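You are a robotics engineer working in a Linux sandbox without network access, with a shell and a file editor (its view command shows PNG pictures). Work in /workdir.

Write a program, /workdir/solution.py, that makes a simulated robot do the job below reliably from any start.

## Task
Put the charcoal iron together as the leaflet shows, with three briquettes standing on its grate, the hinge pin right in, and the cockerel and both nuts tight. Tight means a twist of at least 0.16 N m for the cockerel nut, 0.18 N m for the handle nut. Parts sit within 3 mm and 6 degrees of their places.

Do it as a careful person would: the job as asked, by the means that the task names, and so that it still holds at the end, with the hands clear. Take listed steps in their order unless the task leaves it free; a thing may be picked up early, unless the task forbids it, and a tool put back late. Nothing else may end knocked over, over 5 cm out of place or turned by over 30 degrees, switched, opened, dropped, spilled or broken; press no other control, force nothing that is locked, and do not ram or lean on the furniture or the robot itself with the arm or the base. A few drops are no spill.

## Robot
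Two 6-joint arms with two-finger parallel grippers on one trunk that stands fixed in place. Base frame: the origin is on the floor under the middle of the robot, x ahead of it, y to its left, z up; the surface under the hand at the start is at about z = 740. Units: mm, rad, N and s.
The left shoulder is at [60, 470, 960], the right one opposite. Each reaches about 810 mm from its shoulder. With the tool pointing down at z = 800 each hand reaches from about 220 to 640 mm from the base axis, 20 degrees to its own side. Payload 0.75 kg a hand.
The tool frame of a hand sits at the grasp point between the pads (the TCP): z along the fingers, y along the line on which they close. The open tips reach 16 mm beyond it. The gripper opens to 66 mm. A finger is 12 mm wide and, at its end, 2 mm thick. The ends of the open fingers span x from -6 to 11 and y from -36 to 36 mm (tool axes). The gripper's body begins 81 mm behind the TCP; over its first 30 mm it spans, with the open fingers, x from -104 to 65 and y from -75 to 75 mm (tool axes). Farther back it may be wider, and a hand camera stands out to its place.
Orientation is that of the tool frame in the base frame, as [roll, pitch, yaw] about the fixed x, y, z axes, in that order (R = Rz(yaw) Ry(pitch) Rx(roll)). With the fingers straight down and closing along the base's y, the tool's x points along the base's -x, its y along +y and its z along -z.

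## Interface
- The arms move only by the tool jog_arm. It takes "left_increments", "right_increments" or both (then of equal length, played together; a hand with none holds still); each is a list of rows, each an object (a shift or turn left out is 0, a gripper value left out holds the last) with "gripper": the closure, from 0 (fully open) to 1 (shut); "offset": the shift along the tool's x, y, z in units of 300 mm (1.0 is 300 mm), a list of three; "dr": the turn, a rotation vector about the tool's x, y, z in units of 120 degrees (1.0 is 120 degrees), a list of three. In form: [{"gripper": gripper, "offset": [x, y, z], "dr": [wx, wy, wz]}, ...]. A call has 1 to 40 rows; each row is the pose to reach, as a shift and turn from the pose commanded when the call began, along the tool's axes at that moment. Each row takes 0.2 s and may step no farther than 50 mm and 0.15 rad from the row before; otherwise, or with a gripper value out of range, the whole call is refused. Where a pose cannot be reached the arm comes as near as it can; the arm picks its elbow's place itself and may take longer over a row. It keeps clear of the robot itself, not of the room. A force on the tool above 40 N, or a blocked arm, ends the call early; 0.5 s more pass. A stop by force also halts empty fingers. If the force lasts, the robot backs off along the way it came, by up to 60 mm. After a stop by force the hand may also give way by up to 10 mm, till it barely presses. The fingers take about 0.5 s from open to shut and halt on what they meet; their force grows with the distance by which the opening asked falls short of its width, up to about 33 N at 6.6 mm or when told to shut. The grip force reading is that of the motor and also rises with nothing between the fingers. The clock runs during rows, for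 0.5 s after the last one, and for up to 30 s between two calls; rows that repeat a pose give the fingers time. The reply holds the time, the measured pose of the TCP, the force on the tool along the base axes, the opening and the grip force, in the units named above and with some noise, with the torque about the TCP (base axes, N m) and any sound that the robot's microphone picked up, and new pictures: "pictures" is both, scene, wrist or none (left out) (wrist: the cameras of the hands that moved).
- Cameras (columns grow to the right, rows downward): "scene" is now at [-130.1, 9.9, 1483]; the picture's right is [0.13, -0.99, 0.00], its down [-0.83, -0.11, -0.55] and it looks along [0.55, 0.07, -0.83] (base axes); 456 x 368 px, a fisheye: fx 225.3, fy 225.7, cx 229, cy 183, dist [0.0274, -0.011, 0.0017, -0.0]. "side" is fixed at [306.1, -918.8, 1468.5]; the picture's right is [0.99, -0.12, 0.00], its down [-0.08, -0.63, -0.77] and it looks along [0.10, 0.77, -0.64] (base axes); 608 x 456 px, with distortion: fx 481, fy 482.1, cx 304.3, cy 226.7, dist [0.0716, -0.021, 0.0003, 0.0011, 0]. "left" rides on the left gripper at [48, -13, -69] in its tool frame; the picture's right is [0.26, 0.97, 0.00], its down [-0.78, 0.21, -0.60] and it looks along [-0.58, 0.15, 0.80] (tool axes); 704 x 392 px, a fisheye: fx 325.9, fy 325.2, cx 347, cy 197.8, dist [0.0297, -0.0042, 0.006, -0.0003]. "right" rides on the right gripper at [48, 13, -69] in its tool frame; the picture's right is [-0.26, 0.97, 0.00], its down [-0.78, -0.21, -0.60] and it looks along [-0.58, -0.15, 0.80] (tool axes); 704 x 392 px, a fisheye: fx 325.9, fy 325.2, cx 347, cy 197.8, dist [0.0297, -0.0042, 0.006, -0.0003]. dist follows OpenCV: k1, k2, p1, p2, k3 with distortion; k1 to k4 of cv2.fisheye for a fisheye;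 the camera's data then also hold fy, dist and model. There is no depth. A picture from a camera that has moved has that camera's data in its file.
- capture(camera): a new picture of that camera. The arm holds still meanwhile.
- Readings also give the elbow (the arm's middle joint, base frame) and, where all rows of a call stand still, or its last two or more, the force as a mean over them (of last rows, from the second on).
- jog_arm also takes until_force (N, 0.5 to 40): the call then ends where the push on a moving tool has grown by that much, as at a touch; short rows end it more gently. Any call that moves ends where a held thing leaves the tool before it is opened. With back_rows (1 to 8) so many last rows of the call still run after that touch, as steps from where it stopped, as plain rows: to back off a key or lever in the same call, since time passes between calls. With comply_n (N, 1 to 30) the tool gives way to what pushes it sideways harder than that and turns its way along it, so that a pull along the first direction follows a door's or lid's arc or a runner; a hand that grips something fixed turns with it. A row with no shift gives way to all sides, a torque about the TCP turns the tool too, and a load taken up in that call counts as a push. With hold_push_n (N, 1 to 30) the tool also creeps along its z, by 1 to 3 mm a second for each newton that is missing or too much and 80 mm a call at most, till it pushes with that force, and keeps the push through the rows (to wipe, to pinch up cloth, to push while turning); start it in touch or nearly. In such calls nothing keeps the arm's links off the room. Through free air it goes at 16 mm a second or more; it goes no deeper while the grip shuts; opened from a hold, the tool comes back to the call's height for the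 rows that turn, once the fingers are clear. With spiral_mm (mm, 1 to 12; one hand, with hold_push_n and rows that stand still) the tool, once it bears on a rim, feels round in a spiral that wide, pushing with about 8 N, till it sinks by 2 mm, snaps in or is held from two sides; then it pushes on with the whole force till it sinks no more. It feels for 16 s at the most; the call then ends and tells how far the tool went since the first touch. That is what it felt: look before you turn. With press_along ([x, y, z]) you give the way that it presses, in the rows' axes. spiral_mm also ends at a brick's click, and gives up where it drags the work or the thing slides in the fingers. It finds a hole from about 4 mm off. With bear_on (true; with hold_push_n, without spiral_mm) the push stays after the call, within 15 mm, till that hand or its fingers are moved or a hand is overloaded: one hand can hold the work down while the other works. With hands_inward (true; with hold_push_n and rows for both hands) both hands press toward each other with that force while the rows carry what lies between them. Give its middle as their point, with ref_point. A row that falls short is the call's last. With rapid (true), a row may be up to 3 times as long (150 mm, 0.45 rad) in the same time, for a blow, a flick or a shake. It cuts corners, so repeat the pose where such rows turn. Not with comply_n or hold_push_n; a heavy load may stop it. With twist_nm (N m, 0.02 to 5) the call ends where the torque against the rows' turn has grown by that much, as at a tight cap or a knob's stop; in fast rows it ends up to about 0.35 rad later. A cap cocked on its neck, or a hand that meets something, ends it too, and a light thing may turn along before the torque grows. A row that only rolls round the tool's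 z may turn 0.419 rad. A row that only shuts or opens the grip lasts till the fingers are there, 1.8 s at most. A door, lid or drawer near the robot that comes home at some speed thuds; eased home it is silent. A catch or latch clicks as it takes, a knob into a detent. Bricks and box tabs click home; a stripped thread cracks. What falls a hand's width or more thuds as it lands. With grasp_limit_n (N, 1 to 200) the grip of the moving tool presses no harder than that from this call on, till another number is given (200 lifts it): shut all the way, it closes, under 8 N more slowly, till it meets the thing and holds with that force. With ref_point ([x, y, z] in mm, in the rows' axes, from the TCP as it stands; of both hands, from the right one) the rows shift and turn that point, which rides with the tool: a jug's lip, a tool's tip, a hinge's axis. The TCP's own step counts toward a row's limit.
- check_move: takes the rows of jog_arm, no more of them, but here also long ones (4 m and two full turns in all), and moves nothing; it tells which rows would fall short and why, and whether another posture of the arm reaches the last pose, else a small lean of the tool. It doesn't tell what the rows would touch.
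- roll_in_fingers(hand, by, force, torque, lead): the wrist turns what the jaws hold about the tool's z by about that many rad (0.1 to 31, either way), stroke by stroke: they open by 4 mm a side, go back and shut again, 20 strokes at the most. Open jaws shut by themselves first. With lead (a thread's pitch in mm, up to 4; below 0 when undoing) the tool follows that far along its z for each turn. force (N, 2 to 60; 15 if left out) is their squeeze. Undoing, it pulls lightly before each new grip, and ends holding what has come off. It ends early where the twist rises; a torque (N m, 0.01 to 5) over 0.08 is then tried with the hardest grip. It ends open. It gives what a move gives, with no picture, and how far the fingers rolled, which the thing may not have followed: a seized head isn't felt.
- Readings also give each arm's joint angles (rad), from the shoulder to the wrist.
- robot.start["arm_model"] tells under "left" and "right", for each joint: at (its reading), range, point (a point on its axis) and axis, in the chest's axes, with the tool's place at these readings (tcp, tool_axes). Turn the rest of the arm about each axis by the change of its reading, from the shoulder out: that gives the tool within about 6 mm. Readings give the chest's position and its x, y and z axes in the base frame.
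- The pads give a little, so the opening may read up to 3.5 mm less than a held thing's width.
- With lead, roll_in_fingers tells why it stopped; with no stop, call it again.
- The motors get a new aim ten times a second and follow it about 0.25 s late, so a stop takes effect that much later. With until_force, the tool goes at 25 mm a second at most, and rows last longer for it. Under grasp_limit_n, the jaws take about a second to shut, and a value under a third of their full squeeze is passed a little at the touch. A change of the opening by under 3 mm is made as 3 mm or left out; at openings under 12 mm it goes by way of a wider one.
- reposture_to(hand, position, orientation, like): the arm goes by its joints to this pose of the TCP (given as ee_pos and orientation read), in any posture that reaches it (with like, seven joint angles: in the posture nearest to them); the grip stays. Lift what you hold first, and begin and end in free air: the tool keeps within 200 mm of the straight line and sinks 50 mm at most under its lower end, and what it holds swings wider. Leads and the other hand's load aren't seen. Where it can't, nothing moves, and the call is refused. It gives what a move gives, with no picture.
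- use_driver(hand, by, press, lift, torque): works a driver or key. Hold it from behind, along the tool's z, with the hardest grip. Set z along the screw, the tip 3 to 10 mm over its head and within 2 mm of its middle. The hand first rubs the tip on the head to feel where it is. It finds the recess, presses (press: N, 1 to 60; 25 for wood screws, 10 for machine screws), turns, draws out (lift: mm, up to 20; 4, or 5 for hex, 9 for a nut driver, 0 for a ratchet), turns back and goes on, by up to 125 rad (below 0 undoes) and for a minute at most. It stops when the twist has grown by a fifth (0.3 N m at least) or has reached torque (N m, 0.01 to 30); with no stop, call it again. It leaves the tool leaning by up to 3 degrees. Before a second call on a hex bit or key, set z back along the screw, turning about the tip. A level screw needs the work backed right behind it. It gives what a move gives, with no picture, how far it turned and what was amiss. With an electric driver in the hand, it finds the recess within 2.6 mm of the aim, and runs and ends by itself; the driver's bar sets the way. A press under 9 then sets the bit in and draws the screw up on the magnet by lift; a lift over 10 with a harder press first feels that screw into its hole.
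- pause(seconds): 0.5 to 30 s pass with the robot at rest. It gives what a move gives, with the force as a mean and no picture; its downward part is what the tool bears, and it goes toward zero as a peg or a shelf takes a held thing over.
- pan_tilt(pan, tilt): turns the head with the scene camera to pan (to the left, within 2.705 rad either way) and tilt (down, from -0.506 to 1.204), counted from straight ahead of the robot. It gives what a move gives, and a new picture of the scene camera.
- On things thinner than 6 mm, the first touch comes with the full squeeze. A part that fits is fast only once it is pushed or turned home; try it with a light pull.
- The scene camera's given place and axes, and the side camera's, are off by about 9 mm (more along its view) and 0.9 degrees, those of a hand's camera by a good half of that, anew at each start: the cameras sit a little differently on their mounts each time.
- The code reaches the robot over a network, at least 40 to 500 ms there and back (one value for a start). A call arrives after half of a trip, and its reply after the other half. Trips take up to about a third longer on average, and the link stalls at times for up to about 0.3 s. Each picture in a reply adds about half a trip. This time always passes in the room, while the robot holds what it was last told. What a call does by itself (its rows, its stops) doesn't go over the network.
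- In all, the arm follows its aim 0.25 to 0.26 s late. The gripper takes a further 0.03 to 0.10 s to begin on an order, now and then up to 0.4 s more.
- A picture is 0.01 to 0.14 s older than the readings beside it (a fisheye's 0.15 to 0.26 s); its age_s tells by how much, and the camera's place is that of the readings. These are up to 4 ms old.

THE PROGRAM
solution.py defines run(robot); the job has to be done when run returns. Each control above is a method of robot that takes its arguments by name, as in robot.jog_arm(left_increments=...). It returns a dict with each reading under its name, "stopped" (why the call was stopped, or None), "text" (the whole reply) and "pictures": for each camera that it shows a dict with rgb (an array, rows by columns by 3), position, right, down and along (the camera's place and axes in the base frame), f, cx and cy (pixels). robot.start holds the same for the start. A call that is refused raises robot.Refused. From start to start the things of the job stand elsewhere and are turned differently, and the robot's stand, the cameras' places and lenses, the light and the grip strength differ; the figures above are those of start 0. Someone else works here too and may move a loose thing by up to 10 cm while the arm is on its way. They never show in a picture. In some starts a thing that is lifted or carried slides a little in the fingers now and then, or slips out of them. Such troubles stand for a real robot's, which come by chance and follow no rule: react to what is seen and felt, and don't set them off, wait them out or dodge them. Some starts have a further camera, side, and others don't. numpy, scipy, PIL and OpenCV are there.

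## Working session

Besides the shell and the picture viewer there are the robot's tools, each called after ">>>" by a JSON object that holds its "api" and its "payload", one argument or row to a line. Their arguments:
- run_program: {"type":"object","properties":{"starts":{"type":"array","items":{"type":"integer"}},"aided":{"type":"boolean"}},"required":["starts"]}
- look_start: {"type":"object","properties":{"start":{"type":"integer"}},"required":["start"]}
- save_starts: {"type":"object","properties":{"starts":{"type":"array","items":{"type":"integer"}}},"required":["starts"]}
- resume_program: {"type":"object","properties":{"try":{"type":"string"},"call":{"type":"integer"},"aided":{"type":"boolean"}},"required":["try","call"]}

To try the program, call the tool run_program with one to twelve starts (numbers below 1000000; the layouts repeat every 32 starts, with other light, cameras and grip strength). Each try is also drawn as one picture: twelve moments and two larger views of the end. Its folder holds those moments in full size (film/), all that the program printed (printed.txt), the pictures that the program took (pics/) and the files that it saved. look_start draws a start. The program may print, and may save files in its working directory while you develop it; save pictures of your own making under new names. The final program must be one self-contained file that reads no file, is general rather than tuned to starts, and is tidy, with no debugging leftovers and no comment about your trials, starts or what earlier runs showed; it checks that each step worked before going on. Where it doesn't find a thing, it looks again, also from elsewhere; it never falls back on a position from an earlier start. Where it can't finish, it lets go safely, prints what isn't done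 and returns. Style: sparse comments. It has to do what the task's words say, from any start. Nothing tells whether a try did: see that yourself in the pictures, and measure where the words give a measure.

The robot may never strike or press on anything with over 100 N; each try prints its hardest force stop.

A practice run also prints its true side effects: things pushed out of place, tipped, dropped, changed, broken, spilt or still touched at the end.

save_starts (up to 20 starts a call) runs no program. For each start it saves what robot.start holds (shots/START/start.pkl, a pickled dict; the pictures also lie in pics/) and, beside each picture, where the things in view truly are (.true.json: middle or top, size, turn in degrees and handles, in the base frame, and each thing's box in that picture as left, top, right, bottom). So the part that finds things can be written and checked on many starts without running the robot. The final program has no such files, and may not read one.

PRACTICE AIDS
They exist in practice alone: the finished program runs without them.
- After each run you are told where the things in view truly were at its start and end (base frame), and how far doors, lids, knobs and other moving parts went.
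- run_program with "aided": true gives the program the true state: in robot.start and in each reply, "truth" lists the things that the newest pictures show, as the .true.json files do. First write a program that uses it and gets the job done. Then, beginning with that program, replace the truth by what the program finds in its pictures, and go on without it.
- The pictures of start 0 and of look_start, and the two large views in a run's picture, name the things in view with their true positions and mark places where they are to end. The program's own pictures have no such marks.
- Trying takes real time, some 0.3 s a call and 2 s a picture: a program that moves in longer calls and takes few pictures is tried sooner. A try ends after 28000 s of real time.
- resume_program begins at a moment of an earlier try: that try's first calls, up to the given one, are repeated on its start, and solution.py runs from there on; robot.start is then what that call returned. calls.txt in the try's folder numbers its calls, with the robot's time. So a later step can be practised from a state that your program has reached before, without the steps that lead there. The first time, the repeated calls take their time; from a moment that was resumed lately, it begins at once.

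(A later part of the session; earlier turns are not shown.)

```bash
cd /workdir; cat src/i_plan.py
```

```text
# Planning grips, and where the heavy body is dragged to

LIFTS = shift(z=np.array([0, 12, 30, 55]))
FIRST_LOOK = shift(z=40), shift(z=-65)
BENCH = np.arange(290, 460, 15), np.arange(-210, 151, 15), np.arange(-180, 180, 12)
UNCHECKED = 0.7
BERTH = 110  # nearer to the iron, a loose thing may be hard to get at
RELAY = {COVER: 16, SHIELD: 16, GRATE: 6}  # what it costs to set a part down and take it anew
FOOTING, GYRATION = np.array([95.0, 0, 0]), 65.0


def effort(arm, tools, opening, weight=0.0):
    """What tool poses cost by reach, lean and view, apart from the things around; infinite if impossible."""
    cost = np.full(tools.shape[:-2], np.inf)
    sane = (tools[..., 2, 2] < -0.3) & (abs(tools[..., 2, 1]) < 0.55)
    T = tools[sane]
    q, slack = arm.solve(T, weight)
    w = opening / 2 + 2
    P = carry(T, [(-1.5, w, 16), (-1.5, -w, 16), (8.4, w, 16), (8.4, -w, 16), (67, 13 * arm.side, -57), (-109, 0, -89),
                  (-109, 0, -150), (-29, 78, -78), (-29, -78, -78), (29, 78, -78), (29, -78, -78)])
    platform = np.maximum(P[..., 0] - 185, P[..., 2] - 835).min(-1)
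    clear = np.minimum(P[..., 2].min(-1) - TABLE, platform)
    sight = T[:, 2, :3] @ [-0.45, 0, 0.89]
    cost[sane] = np.where((slack > 0.02) & (clear > 0.3), 0.1 / (abs(slack) + 0.05) + 2 * (1 + T[:, 2, 2])
                          + 0.7 * (1 + sight) + 0.03 * abs(q[:, 5]) + np.maximum(2 - platform / 8, 0), np.inf)
    return cost


def well_held(thing):
    """Whether a held part may go to its seat without being set down and taken anew."""
    slip = untwist(inv(thing.grip.pads) @ thing.local @ thing.pads)
    mm, degrees = (5, 7) if thing.kind in STROKES else (7, 25)
    return thing.kind in RELAY or (thing.fumbles < 2 and norm(slip[:3]) < mm and norm(slip[3:]) < degrees * DEG)


def cheapest_chain(cost, grip_cost, fee, ending):
    """The cheapest places and grips, in turn, from place 0 to an ending, with up to three stops."""
    after, options, plans = ending, [], []
    for _ in range(4):
        put = (cost + after[:, None]).argmin(0)
        onward = cost + grip_cost + cost[put, np.arange(len(put))] + after[put]
        options.insert(0, (onward.argmin(1), put))
        chain, place = [], 0
        for grips, places in options:
            chain += [(place, grips[place]), (places[grips[place]], grips[place])]
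            place = chain[-1][0]
        plans.append((onward[0].min(), chain))
        after = fee + onward.min(1)
    return min(plans, key=lambda plan: plan[0])


def footprint(P):
    """Roughly the distance of points, in the iron's frame, from the body as seen from above."""
    rear = np.where(P[..., 2] > 10, -22, 0)
    return np.maximum(abs(P[..., 1]) - half_width(P[..., 0]), np.maximum(rear - P[..., 0], P[..., 0] - 220))


@lru_cache(None)
def pulls(x, y):
    """How the body slides, step by step, when it is pulled in various directions at a point, and which of these push.

    A grip near the middle can steer it.
    """
    arm = np.array([x, y, 0]) - FOOTING
    middle = norm(arm) < 30
    aside, steer = mesh(np.arange(-180, 180, 15), [-0.0015, 0, 0.0015]) if middle else (np.arange(-105, 106, 15), 0)
    v = turn(Z, heading(arm) + aside)[:, :3, 0]
    spin = np.outer(steer, Z) if middle else np.cross(arm, v) / GYRATION ** 2
    step = twist(15 * np.c_[v, spin] / norm(v + np.cross(spin, arm), axis=1)[:, None])
    paths = frame(FOOTING) @ np.stack([np.linalg.matrix_power(step, n) for n in range(1, 17)], 1) @ frame(-FOOTING)
    return paths, (steer != 0) if middle else abs(aside) > 90


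def spoilt(poses, mm=50, degrees=30):
    """What it costs to leave the body near poses in which it could not be worked on."""
    x, y, yaw = np.meshgrid(*BENCH, indexing="ij")
    return sum(12 * np.exp(-((x - p[0]) ** 2 + (y - p[1]) ** 2) / mm ** 2 - (wrap(yaw - heading(T[:, 0])) / degrees) ** 2)
               for T in poses for p in [carry(T, FOOTING)])


class Planner(Shop):
    def __init__(self, robot):
        super().__init__(robot)
        self.reserved, self.shunned, self.stuck, self.failures = [], [], [], Counter()

    def loose_things(self):
        return [t for t in self.things if t.parent is None and t.kind not in (*FIXED, BODY, SHIELD) and t not in self.stuck]

    def lidded(self):
        return next((lid for lid in self.all(COVER) if isinstance(lid.parent, Thing)), None)

    def spots(self, thing):
        """Free poses on the table where a thing could be set down, and what each costs."""
        free = np.uint8(self.inland > 16)
        for P in self.reserved + self.shunned + [carry(t.pose, t.shape.corners) for t in self.things if t is not thing]:
            cv2.fillConvexPoly(free, cv2.convexHull(np.int32(cell_of(P).round())), 0)
        space = np.uint8(np.minimum(CELL * cv2.distanceTransform(free, cv2.DIST_L2, 3), 255))
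        places = shift(*mesh(np.arange(280, 640, 30), np.arange(-540, 541, 30)), TABLE)
        places = places[pick(space, cell_of(places[:, :3, 3])) * 255 > 18]
        poses, fees = [], []
        rests = thing.kind.rests + thing.kind.tumbles[:thing.kind in self.fallen]
        for rank, (rest, period) in enumerate(r for r in rests if carry(r[0], thing.shape.corners)[:, 2].min() < 1):
            T = (places[:, None] @ turn(Z, np.arange(0, period, 30)) @ rest).reshape(-1, 4, 4)
            room = 255 * pick(space, cell_of(carry(T, thing.shape.skin(15)))).min(1)
            poses.append(T[room > 12])
            fees.append(1.5 + (rank > 0) + 8 / room[room > 12] + norm(carry(poses[-1], thing.shape.centre) - thing.centre, axis=1) / 500)
        return np.concatenate(poses), np.concatenate(fees)

    def anywhere(self, thing):
        """A pose low over a free spot, for a thing that is held so that it cannot be stood on the table."""
        arm = thing.parent
        places = np.unique(carry(self.spots(thing)[0], thing.shape.centre)[:, :2].round(-1), axis=0)
        height = TABLE + 1 + max(16, carry(thing.local, thing.shape.corners)[:, 2].max())
        tools = (shift(*places.T, height)[:, None] @ attitude(np.arange(0, 360, 45))).reshape(-1, 4, 4)
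        tools = tools[np.argsort(effort(arm, tools, arm.gap, arm.weight))[:150]]
        gaps = self.gaps(arm, tools, arm.gap + 10, thing)
        return tools[np.minimum(np.min([gap for key, gap in gaps.items() if key], 0), 20).argmax()] @ thing.local

    def hindrance(self, arm, thing, pose, grip, way, skip):
        """What the things around add to the cost of a grip at a pose, and the gaps to them."""
        tool = pose @ grip.T
        tools = way @ tool
        q, slack = arm.solve(tools, thing.kind.weight)
        slack[-1] += 0.06 * (way is not LIFTS and self.margin < MARGIN)
        if slack.min() < 0.01 or abs(np.diff(q, axis=0)).max() > 1.5:
            return np.inf, {}
        if way is LIFTS:
            tools = np.concatenate([tools, [FIRST_LOOK[0] @ tool @ FIRST_LOOK[1]]])
        gaps = {key: gap.min() for key, gap in self.gaps(arm, tools, grip.release, skip=[thing]).items()}
        least = min(gap + 1.5 * (key is None or key in self.all(BOARD) + self.all(STAND)) + 6 * (key is None) for key, gap in gaps.items() if key not in skip)
        needed = 1.5 if grip in thing.kind.grips else -0.5
        return np.inf if least < needed or gaps[None] < needed - 1.3 else 2.5 * max(1 - least / 10, 0) ** 2 + 0.05 / (slack.min() + 0.05), gaps

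    @lru_cache(None)
    def grips(self, kind, arm):
        """The grips in which the hand keeps off the part itself."""
        return [g for g in kind.grips if min(
            separation(shape, g.T[None], 4, kind.shape, np.eye(4))[0] - margin
            for shape, margin in ((finger_shape(g.opening), 0.2), (palm_shape(arm.side), 2))) > 0]

    def within_reach(self, thing):
        return any(np.isfinite(effort(arm, LIFTS[:, None] @ thing.pose @ thing.kind.same @ grip.T, grip.opening).max(0)).any()
                   for arm in self.arms for grip in self.grips(thing.kind, arm))

    def plan(self, thing, goal, way=None, skip=()):
        """The grips and puts that take a thing to its goal or, if no way in is given, aside to wait for that."""
        kind = thing.kind
        holds = [(arm, grip) for arm in self.arms for grip in self.grips(kind, arm)]
        grip_cost = [grip.cost + self.failures[arm, grip] for arm, grip in holds]
        if thing.parent:
            holds.append((thing.parent, Grip(inv(thing.local), thing.grip.width, thing.grip.final and well_held(thing))))
            grip_cost.append(0)
        for stops in (False, True)[way is None:]:
            spots, fees = self.spots(thing) if stops else (np.zeros((0, 4, 4)), np.zeros(0))
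            poses = np.concatenate([[thing.pose, goal], spots])[:, None] @ kind.same
            cost = np.stack([effort(arm, poses @ grip.T, grip.opening, kind.weight) for arm, grip in holds], -1)
            cost[1, :, [not grip.final for _, grip in holds]] = np.inf
            cost, checked = cost + UNCHECKED, {}
            if thing.parent:
                cost[0], cost[0, 0, -1], checked[0, 0, len(holds) - 1] = np.inf, 0, {}
            least, fee = cost.min(1), np.r_[np.inf, np.inf, fees]
            ending = np.r_[np.inf, 0, fees + np.inf]
            if way is None:
                ending = fee + (least + np.minimum(least[1], 2 + RELAY.get(kind, 3)))[:, :len(holds) - bool(thing.parent)].min(1)
            for _ in range(500):
                total, chain = cheapest_chain(least, np.array(grip_cost), fee, ending)
                chain = [(place, cost[place, :, hold].argmin(), hold) for place, hold in chain]
                fresh = [link for link in chain if link not in checked]
                if total > (40 if stops else 6.5):
                    break
                if not fresh:
                    return [SimpleNamespace(arm=holds[h][0], grip=holds[h][1], same=kind.same[s], pose=poses[p, s],
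                                            gaps=checked[p, s, h]) for p, s, h in chain]
                p, s, h = fresh[0]
                extra, checked[p, s, h] = self.hindrance(holds[h][0], thing, poses[p, s], holds[h][1], way if p == 1 else LIFTS, skip)
                cost[p, s, h] += extra - UNCHECKED
                least[p, h] = cost[p, :, h].min()
        return None

    def hemmed_in(self, pose):
        """The loose things near this pose of the body that could not be fetched once the iron has grown."""
        real, found = self.things, []
        for thing in self.loose_things():
            if footprint(carry(inv(pose), thing.centre)) < BERTH:
                step = [s for s in STEPS if s.kind is thing.kind][-1]
                self.things = [t for t in real if t is thing or t.kind in FIXED] + [Thing(BODY, pose, None)]
                self.things += [Thing(s.kind, pose @ s.seat, None) for s in STEPS[COVER_STEP:step.number]]
                found += [thing] * (self.plan(thing, pose @ step.seat, pose @ step.way @ inv(pose @ step.seat)) is None)
                self.things = real
        return found

    def work_costs(self, steps, poses):
        """What these steps of the assembly would cost with the body at each of these poses."""
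        total = np.zeros(len(poses))
        for step in sorted(steps, key=lambda s: s.kind not in (COVER, SHIELD, PIN)):
            kind, live = step.kind, np.isfinite(total)
            built = [(BODY.shape, np.eye(4))] + [(s.kind.shape, s.seat) for s in STEPS[:step.number]]
            things = [t for t in self.all(kind) if t.parent is None]
            costs = []
            for arm in self.arms:
                grips = np.array([g.T for g in self.grips(kind, arm) if g.final])
                pick_up = np.mean([np.minimum(effort(arm, (t.pose @ kind.same)[:, None] @ grips, 30, kind.weight).min(0), 1 + RELAY.get(kind, 3))
                                   for t in things] or np.zeros((1, len(grips))), 0)
                holds = step.way[0] @ kind.same[::1 + len(kind.same) // 20, None] @ grips
                holds, pick_up = holds.reshape(-1, 4, 4), np.tile(pick_up, len(holds))
                hand = finger_shape(kind.grips[0].release), palm_shape(arm.side)
                use = np.flatnonzero((holds[:, 2, 2] < (-0.9 if kind in (SHORT_SLEEVE, LONG_SLEEVE) else -0.3))
                                     & (np.min([separation(part, holds, 8, *other) for part in hand for other in built], 0) > 1.5))
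                use = use[::1 + len(use) // 14]
                tools = poses[live, None, None] @ np.stack([holds[use], step.way[-1] @ inv(step.way[0]) @ holds[use]])
                costs.append((effort(arm, tools, 30, kind.weight).max(1) + pick_up[use]).min(1))
            total[live] += np.min(costs, 0)
        return total

    def bench_costs(self, steps):
        """The same for a grid of poses, of which those at the fringe of a good region cost more."""
        x, y, yaw = mesh(*BENCH)
        poses = shift(x, y, TABLE) @ turn(Z, yaw) @ frame(-FOOTING)
        free, total = self.obstruction(poses)[0] > 12, np.full(len(poses), np.inf)
        total[free] = self.work_costs(steps, poses[free])
        total = (total - min(total.min(), 999)).reshape([len(r) for r in BENCH])
        return total + 0.4 * uniform_filter(np.minimum(total, 20), 3, mode=("nearest", "nearest", "wrap"))

    def obstruction(self, poses):
        """For poses of the body: the room from the table's edge and what must stay, and the loose things too near."""
        loose, back = self.loose_things(), inv(poses)
        room = 255 * pick(self.inland, cell_of(carry(poses, np.c_[mirrored(STATIONS[::2], WIDTHS[::2]), np.zeros(8)]))).min(-1) + 2
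        crowd = np.zeros(room.shape, int)
        for thing in self.things:
            if thing.root.kind is not BODY:
                P = carry(thing.pose, thing.shape.skin(14))
                P = P[P[:, 2] < TABLE + 110]
                P[:, 2] = TABLE + 30 * (thing.kind is not BOARD)
                near = norm((carry(poses, FOOTING) - thing.centre)[..., :2], axis=-1) < thing.shape.radius + 150
                gap = np.full(room.shape, 99.0)
                gap[near] = footprint(carry(back[near], np.unique((P / 8).round(), axis=0) * 8)).min(-1)
                if thing in loose:
                    crowd |= (gap < 20) << loose.index(thing)
                else:
                    room = np.minimum(room, gap)
        return room, crowd

    def drags(self, pose, banned):
        """The single drags of the body from a pose, with their costs and the loose things in their way."""
        found, least = [], min(self.obstruction(pose[None])[0][0] - 1, 12)
        for arm in self.arms:
            best = {}
            for grip in [LUMP] if self.lidded() else self.grips(BODY, arm):
                if (arm, grip) not in banned and np.isfinite(effort(arm, LIFTS @ pose @ grip.T, grip.opening)).all():
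                    best.setdefault(tuple(carry(grip.T, [3.4, 0, 7])[:2].round()), []).append(grip)
            for point, grips in best.items():
                paths, awkward = pose @ pulls(*point)[0], pulls(*point)[1]
                tools = paths @ np.array([g.T for g in grips])[:, None, None]
                q, slack = arm.solve(LIFTS[-1] @ tools)
                jumps = abs(np.diff(q, axis=2, prepend=q[:, :, :1])).max(-1) > 1
                cost = np.maximum.accumulate(np.where(jumps | (slack < 0.02), np.inf, effort(arm, tools, 15)), 2)
                room, crowd = self.obstruction(paths)
                crowd, which = np.bitwise_or.accumulate(crowd, 1), cost.argmin(0)
                cost = cost.min(0) + 1 + 0.03 * np.arange(16) + 0.6 * awkward[:, None]
                found += [SimpleNamespace(arm=arm, grip=grips[which[i, n]], path=paths[i, :n + 1], cost=cost[i, n], crowd=crowd[i, n])
                          for i, n in np.argwhere(np.isfinite(cost) & (np.minimum.accumulate(room, 1) > least))]
        return found

    def plan_drags(self, pose, bench):
        """The drags, if any, that are worth their cost."""
        banned = {key for key, n in self.failures.items() if n > 1.2}
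        x, y, yaw = mesh(*BENCH)
        good = np.argsort(bench.ravel())[:400:2]

        def worth(poses):
            at = np.c_[carry(poses, FOOTING)[:, :2], heading(poses[..., 0])]
            cell = np.int32(((at - [r[0] for r in BENCH]) / [15, 15, 12]).round()) % [999, 999, 30]
            there = np.where((cell < bench.shape).all(1), bench[tuple(np.minimum(cell, np.array(bench.shape) - 1).T)], np.inf)
            way = np.hypot(at[:, :1] - x[good], at[:, 1:2] - y[good]) / 60 + abs(wrap(at[:, 2:] - yaw[good])) / 40
            return there, (bench.ravel()[good] + way).min(1)

        beam = [(0.0, 0, [], pose)]
        best = worth(pose[None])[0][0] - 0.8, []
        for _ in range(4):
            reached = [(cost + d.cost + 1.5 * int(d.crowd & ~crowd).bit_count(), crowd | d.crowd, steps + [d], d.path[-1])
                       for cost, crowd, steps, start in beam if cost + 1.3 < best[0] for d in self.drags(start, banned)]
            if not reached:
                break
            costs, (there, hope) = np.array([r[0] for r in reached]), worth(np.array([r[3] for r in reached]))
            best = min(best, ((costs + there).min(), reached[(costs + there).argmin()][2]), key=lambda plan: plan[0])
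            beam = []
            for i in np.argsort(costs + hope):
                if all(norm((reached[i][3] - other[3])[:2] @ [[0, 200], [0, 0], [0, 0], [1, 1]], axis=0).max() > 50 for other in beam):
                    beam.append(reached[i])
                if len(beam) == 6:
                    break
        if not np.isfinite(best[0]):
            raise Trouble("no way was found to bring the body within reach")
        return best[1]
```

```bash
cd /workdir; cat src/j_hands.py
```

```text
# Taking parts and putting them down

class Hands(Planner):
    def glide(self, arm, T, step=12, **options):
        arm.regain_step()
        arm.glide(T, step, **options)
        self.require_free(arm)

    def rise(self, arm, height, rest=3, pictures="wrist"):
        arm.regain_step()
        self.glide(arm, shift(z=height) @ forward(arm.side, arm.goal), 11, rest=rest, pictures=pictures)

    def spread_for(self, arm, thing, grip, tool):
        """How wide the fingers may stand round a thing."""
        gaps = self.gaps(arm, LIFTS @ tool, grip.opening, skip=[thing])
        return grip.opening if min(gap.min() for key, gap in gaps.items() if key) > 1.5 else grip.release

    def reach(self, thing, arm, grip, same):
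        """Brings the open fingers round a thing."""
        def aim(height=0):
            return shift(z=height) @ thing.pose @ same @ grip.T

        first = FIRST_LOOK[0] @ aim() @ FIRST_LOOK[1]
        self.failures[arm, grip] += 0.7
        self.travel(arm, first, OPEN if self.room(arm, first[None], OPEN)[0] > 5 else grip.opening)
        if not self.look(arm, thing):
            self.lose(thing.root)
            raise Trouble(f"the {thing.kind.name} is not where it was")
        for height in (28, 12):
            opening = self.spread_for(arm, thing, grip, aim())
            if arm.solve(LIFTS @ aim())[1].min() < 0 or self.room(arm, LIFTS @ aim(), opening, skip=[thing]).min() < -0.8:
                raise Trouble(f"there is no room to grip the {thing.kind.name}")
            arm.tune()
            self.glide(arm, aim(height), 20, opening=opening, rest=3, pictures="wrist")
            self.look(arm, thing, only=True)
            if thing not in self.last_view.seen and thing.root.kind is not BODY and self.failures[arm, grip] < 1:
                self.rise(arm, 40, pictures="none")
                raise Trouble(f"the {thing.kind.name} seems to have moved")
        for height in (4, 0):
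            arm.tune()
            self.glide(arm, aim(height), 5)
        TRACE(self, 'reached', arm, arm.miss(grip.pads))
        miss = arm.miss(grip.pads)
        if norm(miss - max(miss[2], 0) / 2 * Z) > 3.5:
            self.rise(arm, 30)
            raise Trouble(f"the fingers did not get round the {thing.kind.name}")
        if grip.skims:
            self.bear(arm, aim(), PAD, Z, (3, 5, 7, 9))

    def close(self, arm, kind, grip):
        arm.grip(0, grasp_limit_n=kind.squeeze)
        TRACE(self, 'close', arm, grip)
        if arm.halted or not -4.5 < arm.gap - grip.width < 3:
            arm.grip(max(grip.opening, min(arm.gap + 6, OPEN)))
            self.rise(arm, 30)
            raise Trouble(f"the {kind.name} was not gripped well")

    def grasp(self, thing, arm, grip, same):
        self.reach(thing, arm, grip, same)
        self.close(arm, thing.kind, grip)
        pads = same @ grip.T @ grip.pads
        off = untwist(inv(arm.pose @ grip.pads) @ thing.pose @ pads) * [1, 0, 1, 0, 1, 0]
        play = ((0.7, 0.15, 0.7), (0.5, 1, 0.12)) if thing.kind is COVER else ((0.7, 0.3, 0.7), (1, 2, 1))
        self.put(thing, arm, grip.pads @ twist(off) @ inv(pads), *play)
        arm.held, arm.width, thing.grip, thing.pads, thing.fumbles = thing, arm.gap, grip, pads, 0

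    def lift(self, arm):
        """Raises what the hand has taken, and draws it out from under whatever overhangs it."""
        tool = forward(arm.side, arm.goal)
        asides = [np.zeros(3), *(32 * turn(Z, np.arange(0, 360, 45))[:, :3, 0])]
        ways = [frame([12 * Z + aside / 2, *(aside + np.outer(np.arange(12, 110, 12), Z))]) @ tool for aside in asides]
        rooms = [min(self.room(arm, way, arm.gap, arm.held).min(), 6, 99 * arm.solve(way[:5])[1].min() + 5) for way in ways]
        best = np.argmax(rooms)
        if rooms[0] < 0 and rooms[best] > 2:
            self.rise(arm, 12, 0, "none")
            self.glide(arm, ways[best][1], 8, rest=0)
            self.rise(arm, 43)
        else:
            self.rise(arm, 55)

    def take(self, thing, link):
        self.grasp(thing, link.arm, link.grip, link.same)
        self.lift(link.arm)
        self.inspect(link.arm)
        self.failures[link.arm, link.grip] -= 0.7

    def inspect(self, arm, *wanted, only=False):
        """Looks at what the hand holds, and at other things."""
        if arm.emptied:
            raise Trouble(f"the {arm.held.kind.name} slipped out")
        return self.look(arm, *wanted, only=only)

    def bear(self, arm, aim, point, way_out, depths=(1, 3.5, 6, 8.5, 11)):
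        """Moves on in small steps till the load bears on something, and tells how far short of the aim that is."""
        short = np.inf
        for depth in depths:
            self.glide(arm, frame(-depth * way_out) @ aim, 4)
            before, short = short, (arm.pose @ point - aim @ point)[:3, 3] @ way_out
            if before - short < 1 and short + depth > 1.8:
                break
        TRACE(self, 'bear', arm, short, arm.miss(point))
        return short

    def let_go(self, arm, opening, way_out):
        """Takes the push off what the hand holds and opens the fingers."""
        push = min(arm.miss() @ way_out + 1, 0)
        self.glide(arm, frame(-push * way_out) @ forward(arm.side, arm.goal), 4, rest=1)
        arm.grip(opening)
        arm.held = None

    def set_down(self, thing, pose):
        arm = thing.parent

        def aim(height=0):
            return shift(z=height) @ pose @ inv(thing.local)

        self.travel(arm, aim(40))
        self.inspect(arm)
        if min(gap[0] for key, gap in self.gaps(arm, aim()[None], thing.grip.release, thing).items() if key) < -1:
            self.shunned.append(carry(pose, thing.shape.corners))
            raise Trouble(f"the place for the {thing.kind.name} is taken")
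        for height in (14, 5):
            arm.tune()
            self.glide(arm, aim(height))
        if not -15 < self.bear(arm, aim(), PAD, Z, np.arange(1, 20, 2.5)) < 7:
            self.shunned.append(carry(pose, thing.shape.corners))
            self.rise(arm, 50)
            raise Trouble(f"the {thing.kind.name} did not come down on the table")
        rest = frame((arm.pose @ thing.local - pose)[:3, 3] * [1, 1, 0]) @ pose
        self.let_go(arm, self.spread_for(arm, thing, thing.grip, aim()), Z)
        self.put(thing, None, rest, (2, 2, 0.4), (0.3, 0.3, 3))
        self.rise(arm, 50)
        if not self.look(arm, thing):
            self.lose(thing)

    def rake(self, thing):
        """Hooks the nearer end of a long thing with the shut fingers, and swings it toward the arm."""
        arm = self.arms[int(thing.centre[1] < 0)]
        inward = unit((shoulder(arm.side) - thing.centre) * [1, 1, 0])
        yaw, lean = mesh(range(0, 360, 90), range(15, 48, 4))
        tools = attitude(heading(-inward) + yaw, lean, heading(-inward)) @ shift(-3.4, 0, -16)
        for height in (60, 20, 0):
            along, across = (axis * np.sign(axis @ inward) for axis in thing.pose[:3, :2].T)
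            tip = thing.centre + (thing.shape.half[0] - 18) * along - (thing.shape.half[1] + 12) * across - 6 * Z
            ways = frame(tip + [60 * Z, 0 * Z, 55 * across, 55 * across + 50 * Z])[:, None] @ tools
            free = np.min([self.room(arm, T, 0, skip=[thing]) for T in ways], 0) > 2
            best = (free & (arm.solve(ways)[1].min(0) > 0.02)).argmax()
            if not free[best] or arm.solve(ways[:, best])[1].min() < 0.02:
                raise Trouble(f"the {thing.kind.name} is out of reach")
            if height == 60:
                self.travel(arm, ways[0, best], 0)
                self.look(arm, thing)
                tools = tools[best, None]
            else:
                arm.tune()
                self.glide(arm, shift(z=height) @ ways[1, 0])
        self.glide(arm, ways[2, 0], 6)
        self.glide(arm, frame(-6 * across) @ ways[2, 0])
        self.rise(arm, 50)
        self.lose(thing)

    def drag(self, body, move):
        arm, grip = move.arm, move.grip
        path = inv(body.pose) @ move.path
        top = self.lidded() or body
        self.reach(top, arm, grip, inv(top.pose) @ body.pose)
        self.close(arm, BODY, grip)
        hold = inv(body.pose) @ forward(arm.side, arm.goal)
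        tools = np.concatenate([[body.pose], body.pose @ path]) @ hold
        tools = np.concatenate([blend(a, b, [0.5, 1]) for a, b in zip(tools, tools[1:])])
        arm.play(arm.solve(tools)[0], rest=2)
        for _ in range(2):
            TRACE(self, 'drag', arm)
            lag = (tools[-1] - arm.pose)[:3, 3] * [1, 1, 0]
            if not arm.halted and 5 < norm(lag) and norm(arm.miss() + lag) < 75:
                arm.glide(frame(lag) @ forward(arm.side, arm.goal), 7)
        T = arm.pose @ inv(hold)
        point = carry(hold, grip.pads[:3, 3]) * [1, 1, 0]
        T = shift(*carry(T, point)[:2], TABLE) @ turn(Z, heading(T[:, 0])) @ frame(-point)
        self.put(body, None, T, (3, 3, 0.4), (0.2, 0.2, 0.5))
        A = adjoint(frame(point))
        self.P[body.slot, body.slot] += A @ spread(0, (0, 0, 7)) @ A.T
        arm.glide(T @ hold, 7)
        arm.grip(grip.opening + 6)
        self.rise(arm, 60)
        seen = self.look(arm, top)
        self.travel(arm, next(self.outlooks(arm, top.pose[:3] @ np.r_[FOOTING, 1], 240), arm.pose), OPEN)
        if not self.look(arm, top) and not seen:
            self.lose(body)
        TRACE(self, 'dragged', body, move, T)
        self.failures[arm, grip] -= 0.7
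```

```bash
cd /workdir; sed -n 1,290p src/k_job.py
```

```text
# The assembly

class Fitting:
    """A part on its way to its seat, turned by one of the turns that leave it the same."""

    def __init__(self, step, thing, same, body, lid):
        self.step, self.thing, self.same, self.arm = step, thing, same, thing.parent
        self.landmark = lid or body
        self.base = body if step.kind in (PIN, COCKEREL) else self.landmark
        self.origin = shift(z=-RIM * (self.base is lid))
        self.tight = self.slipped = False
        self.pushes, self.turned = 0, 0.0

    @property
    def hold(self):
        return inv(self.thing.local) if self.thing.parent is self.arm else self.thing.grip.T

    def place(self, out):
        return self.origin @ self.step.pose(out) @ self.same

    def aim(self, out):
        return self.base.pose @ self.place(out) @ self.hold

    def wind(self, roll):
        """Turns a nut about its stud so that the wrist holds it with this roll."""
        self.same = turn(Z, self.arm.side * self.arm.solve(self.aim(0))[0][5] / DEG - roll) @ self.same

    @property
    def tip(self):
        return inv(self.same @ self.hold) @ self.step.tip

    @property
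    def way_out(self):
        return self.base.pose[:3, :3] @ self.step.way_out

    @property
    def out(self):
        """How far the part is from its seat."""
        return ((self.thing.pose - self.base.pose @ self.place(0)) @ inv(self.same) @ self.step.tip)[:3, 3] @ self.way_out

    @property
    def near(self):
        """Whether the part is where it may stay in its seat if it slips."""
        offset = self.thing.centre - carry(self.base.pose @ self.place(0), self.thing.shape.centre)
        return norm(np.cross(offset, self.way_out)) < 20 and offset @ self.way_out < self.step.entry + 35 * self.way_out[2]

    @property
    def astray(self):
        """How far the held part is to the side of where it was sent."""
        return norm(np.cross(self.arm.miss(self.tip), self.way_out))


class Fitter(Hands):
    def sight(self, fit, only=True):
        """Looks at the iron and at what the hand holds, and tells how well the iron shows, from 0 to 1."""
        seen = self.inspect(fit.arm, fit.landmark, only=only)
        if only and fit.base is not fit.landmark:
            self.match(self.last_view, fit.base)
        return seen and self.last_view.seen[fit.landmark].score * self.last_view.seen[fit.landmark].share

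    def peek(self, fit):
        """Looks at the iron from two sides, past the fingers and what they hold."""
        arm, seen = fit.arm, False
        moves = np.transpose(mesh(np.arange(-140, 141, 70), np.arange(-140, 141, 70), [25, 70]))
        posts = frame(moves) @ fit.aim(fit.step.entry + 25)
        free = (arm.solve(posts, arm.weight)[1] > 0.05) & (self.room(arm, posts, arm.gap, arm.held) > 15)
        worth = np.array([ok and self.visible(self.last_view, T, fit.landmark) for T, ok in zip(posts, free)])
        worth = worth / (1 + norm(moves, axis=1) / 300)
        for _ in range(2):
            best = worth.argmax()
            if worth[best] > 60:
                self.travel(arm, posts[best])
                seen |= self.sight(fit, False) > 0
            worth *= norm((moves - moves[best])[:, :2], axis=1) > 130
        return seen

    def watch(self, fit):
        """Has the other hand look from the side at the held part and the iron."""
        worker, arm = fit.arm, self.other(fit.arm)
        point = fit.thing.pose[:3] @ inv(fit.same) @ fit.step.tip[:, 3]
        own = point - (worker.pose @ worker.mount)[:3, 3]
        self.screens = [(hand_shape(round(worker.gap), worker.side, carry(inv(worker.pose), worker.elbow)), worker.pose)]
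        arm.grip(OPEN)
        view = self.snap(arm)

        def apart(T):
            return worker.side * carry(T - worker.pose, -HAND * Z)[1] > 170 and self.room(arm, T[None], OPEN)[0] > 35

        def worth(T):
            across = norm(np.cross(unit(own), unit(point - (T @ arm.mount)[:3, 3])))
            return across ** 2 * np.sqrt(self.visible(view, T, fit.thing) * self.visible(view, T, fit.landmark))

        posts = [T for far in (190, 260) for T in islice(filter(apart, self.outlooks(arm, point, far, slant=60)), 50)]
        post = max(posts, key=worth, default=None)
        if post is not None and worth(post) > 20:
            self.parked.discard(arm)
            self.go(arm, post, rest=3, pictures="wrist")
            worker.take(arm.reply)
            view = self.snap(arm)
            TRACE(self, 'watch', fit)
            if self.spot(view, fit.landmark):
                self.unsettle(fit.thing, 0.7, 1)
                self.spot(view, fit.thing)
            TRACE(self, 'look', view, [fit.landmark, fit.thing], True)
            TRACE(self, 'watch', fit)
            self.park(arm)
            worker.take(arm.reply)
        self.screens = []

    def approach(self, fit):
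        """Brings a held part to where it is about to mate."""
        arm, entry = fit.arm, fit.step.entry
        self.travel(arm, fit.aim(entry + 25))
        shown = self.sight(fit, False)
        hidden = shown < (0.25 if fit.landmark.kind is COVER or fit.step.kind is COVER else 0.11)
        if hidden:
            if not self.peek(fit) and not shown:
                self.lose(fit.base.root)
                raise Trouble("the iron is not where it was")
            self.go(arm, fit.aim(entry + 25), rest=3)
        for out in (13, 6.5):
            arm.tune()
            self.glide(arm, fit.aim(entry + out), 8, rest=3, pictures="wrist" if out < 10 or not hidden else "none")
            if not hidden:
                self.sight(fit)
            elif out < 10:
                self.inspect(arm, only=True)
        arm.tune()
        if fit.thing.fumbles or fit.step.kind is PIN:
            self.watch(fit)
            self.back_off(fit, entry + 16)
        self.line_up(fit, entry + 3)

    def back_off(self, fit, out):
        """Takes a run-up, so that the joints' friction acts as it will on the way in."""
        for distance in (out, out - 6):
            self.glide(fit.arm, fit.aim(distance), 4)
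            fit.arm.tune()

    def line_up(self, fit, out):
        """Comes to rest short of the seat, and does so anew till the soft joints stand where they should."""
        for attempt in range(4):
            if attempt:
                self.back_off(fit, out + 11)
            self.glide(fit.arm, fit.aim(out), 4)
            fit.arm.tune()
            TRACE(self, 'approach', fit.arm, fit.arm.miss(fit.tip))
            if fit.astray < 1.1 and abs(fit.out - out) < 2:
                return

    def feel(self, fit, out, radius):
        """Circles under a light push, so that the part finds its way in."""
        a = np.linspace(0, 6 * np.pi, 22)[1:]
        r = radius * np.interp(a, np.pi * np.array([0, 4, 5.4, 6]), [0.25, 1, 1, 0])
        u = unit(np.cross(fit.way_out, fit.base.pose[:3, 0]))
        circles = np.outer(r * np.cos(a), u) + np.outer(r * np.sin(a), np.cross(u, fit.way_out))
        moves = frame(circles)
        if fit.step.kind is COVER and out < 11:  # its tongue is between the lugs, so only its nose can go sideways
            swings = shift(0.6 * r * np.sin(a)) @ turn(Z, r * np.cos(a) / FRONT_STUD / DEG)
            moves = fit.base.pose @ swings @ inv(fit.base.pose)
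        fit.arm.play(fit.arm.solve(moves @ fit.aim(out))[0], rest=2)
        self.require_free(fit.arm)

    def slide(self, fit, start, end):
        """Pushes a held part along its way, at first by a short step, and tells how far from its seat it has got."""
        step, arm = fit.step, fit.arm
        second = max(start - min(step.stride, 4), end)
        slender = step.kind is PIN  # it turns in the fingers if it is pushed long against the lug
        for out in [start, *np.linspace(second, end, int(np.ceil((second - end) / step.stride)) + 1)]:
            self.glide(arm, fit.aim(out), 4 if out >= second else 0.3 * step.stride + 1)
            TRACE(self, 'slide', arm, out, arm.miss(fit.tip), fit.out - out)
            for radius in (2, 3.5)[:2 - slender]:
                if fit.out > out + 3:
                    self.feel(fit, max(out, fit.out - 5), radius)
                    self.glide(arm, fit.aim(max(out, fit.out - 5)), 4)
                    TRACE(self, 'felt', arm, out, arm.miss(fit.tip), fit.out - out)
            if fit.astray > 5 and not slender:
                self.withdraw(fit, "went astray")
            if fit.out > out + 6 or (fit.out > out + 3.5 and (out == second or slender and out == start)):
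                break
        return fit.out

    def withdraw(self, fit, why):
        fit.thing.fumbles += 1
        self.loosen(fit.thing, 1, 2)
        self.glide(fit.arm, fit.aim(fit.step.entry + 15), 8)
        raise Trouble(f"the {fit.step.kind.name} {why}")

    def push_home(self, fit, start):
        arm, step = fit.arm, fit.step
        out, near = self.slide(fit, start, step.drop or 4), step.drop + (7 if step.kind is BRIQUETTE else 3.5)
        for again in (False, True):
            if out < 9 and not step.drop and (out > near or not again):
                if again:
                    self.feel(fit, out - 5, 3.5)
                out = self.bear(arm, fit.aim(0), fit.tip, fit.way_out, (1, 3.5, 6, 8.5)[:3 if step.kind is PIN else 4])
        if out > near:
            self.withdraw(fit, f"stuck {out:.0f} mm from its seat")
        fit.slipped = arm.emptied
        self.let_go(arm, fit.thing.grip.release, fit.way_out)
        self.attach(fit)
        self.rise(arm, 22 + step.entry * step.way_out[2])

    def attach(self, fit):
        """From here on the part counts as lying in its seat, in the grip that it was last held in."""
        kind, T = fit.step.kind, fit.same @ fit.hold @ inv(fit.thing.grip.T)
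        fit.same = turn(Z, heading(T[:, 0])) if kind in STROKES else min(kind.same, key=lambda S: norm((S - T)[:3, :3]))
        fit.arm.held = None
        play = ((0.4, 0.5, 0.1), (0.05, 0.05, 0.3)) if kind is COVER else ((1, 1, 0.3), (0.2, 0.2, 0.7))
        self.put(fit.thing, fit.base, fit.place(0), *play)

    def screw(self, fit, degrees, **options):
        """Turns a held nut clockwise about its own axis, wherever in the fingers that lies."""
        arm = fit.arm
        arm.regain_step()
        start = forward(arm.side, arm.goal)
        axis = frame((start @ fit.tip)[:3, 3])
        turns = turn(Z, -np.linspace(0, degrees, int(abs(degrees) / 6) + 2)[1:])
        arm.play(arm.solve(axis @ turns @ inv(axis) @ start)[0], rest=2, **options)
        fit.wind(arm.wrist)

    def set_on_stud(self, fit):
        entry = fit.step.entry
        for radius in (0, 2, 3.5):
            if radius:
                self.feel(fit, fit.out - 5, radius)
            self.bear(fit.arm, fit.aim(entry - 4), fit.tip, Z, np.arange(0, entry, 2.5))
            if fit.out < entry - 2 + radius / 3:
                return
        self.withdraw(fit, "did not go on its stud")

    def start_thread(self, fit):
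        """Gives a nut a first turn, and tries with a light pull whether the thread has caught."""
        arm = fit.arm
        for push in (4.5, 7):
            self.glide(arm, fit.aim(fit.out - push), 4)
            self.screw(fit, WIND - arm.wrist, twist_nm=TWIST)
            cocked, out, there = arm.halted, fit.out, arm.pose
            self.glide(arm, shift(z=4.5) @ there, 3)
            TRACE(self, 'pulled', arm, cocked, out, fit.out - out)
            if not cocked and (fit.out < out + 2.2 or arm.force[2] < -11):
                return self.glide(arm, shift(z=-1) @ there, 3)
            self.screw(fit, -WIND - arm.wrist)
        self.withdraw(fit, "did not catch on its thread")

    def tighten(self, fit):
        """Turns a held nut stroke by stroke, at first briskly, till its twist has stopped the wrist twice running."""
        arm, thing = fit.arm, fit.thing
        (sweep, height, lift, opening), resisted, drift = STROKES[thing.kind], False, np.zeros(3)
        self.attach(fit)
        for _ in range(int(360 / sweep * fit.step.entry)):
            arm.grip(opening)
            if arm.wrist > WIND - 50:
                self.rise(arm, lift, rest=0, pictures="none")
                arm.roll(-min(sweep, arm.wrist + WIND), rest=0, twist_nm=1.5 * TWIST)
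                if arm.halted:
                    break
            fit.wind(arm.wrist)
            self.glide(arm, frame(drift) @ fit.aim(height), 10, rest=1)
            if arm.miss()[2] < -9:
                break
            self.close(arm, thing.kind, thing.grip)
            stroke = min(WIND - arm.wrist, sweep)
            fit.turned += stroke
            arm.roll(stroke, 21 if fit.turned < 3.6 * 360 and not resisted else 8, twist_nm=TWIST)
            TRACE(self, 'stroke', arm, arm.wrist, arm.miss(), str(arm.reply[arm.name + '_ft_torque']), arm.halted, drift)
            fit.wind(arm.wrist)
            thing.local, drift = fit.place(0), drift - 0.35 * arm.miss() * [1, 1, 0]
            before, resisted = resisted, "torque grew" in (arm.reply["stopped"] or "")
            fit.tight = before and resisted
            if fit.tight or (arm.halted and not resisted):
                break
        arm.grip(opening)
        self.rise(arm, 20 + lift)
        self.unsettle(fit.base, 1.5, 1)

    def gauge(self, fit, limit):
        """How far from its seat a part is seen to be, from several sides if that seems too far; None if it is unseen."""
        arm, thing, views, out = fit.arm, fit.thing, [], None

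        def suppose(guess):
            out, fit.same = guess
            self.put(thing, fit.base, frame(out * fit.step.way_out) @ fit.place(0), 1 + 2 * abs(fit.way_out),
                     (1.5, 1.5, 6 if thing.kind in STROKES else 1.5))
            seen = self.match(views[-1], thing, use=False)
            return seen.good * seen.score * seen.count / (seen.count + 30) - 0.04 * (out > 0)

        while len(views) < 3 and (out is None or out > limit):
```

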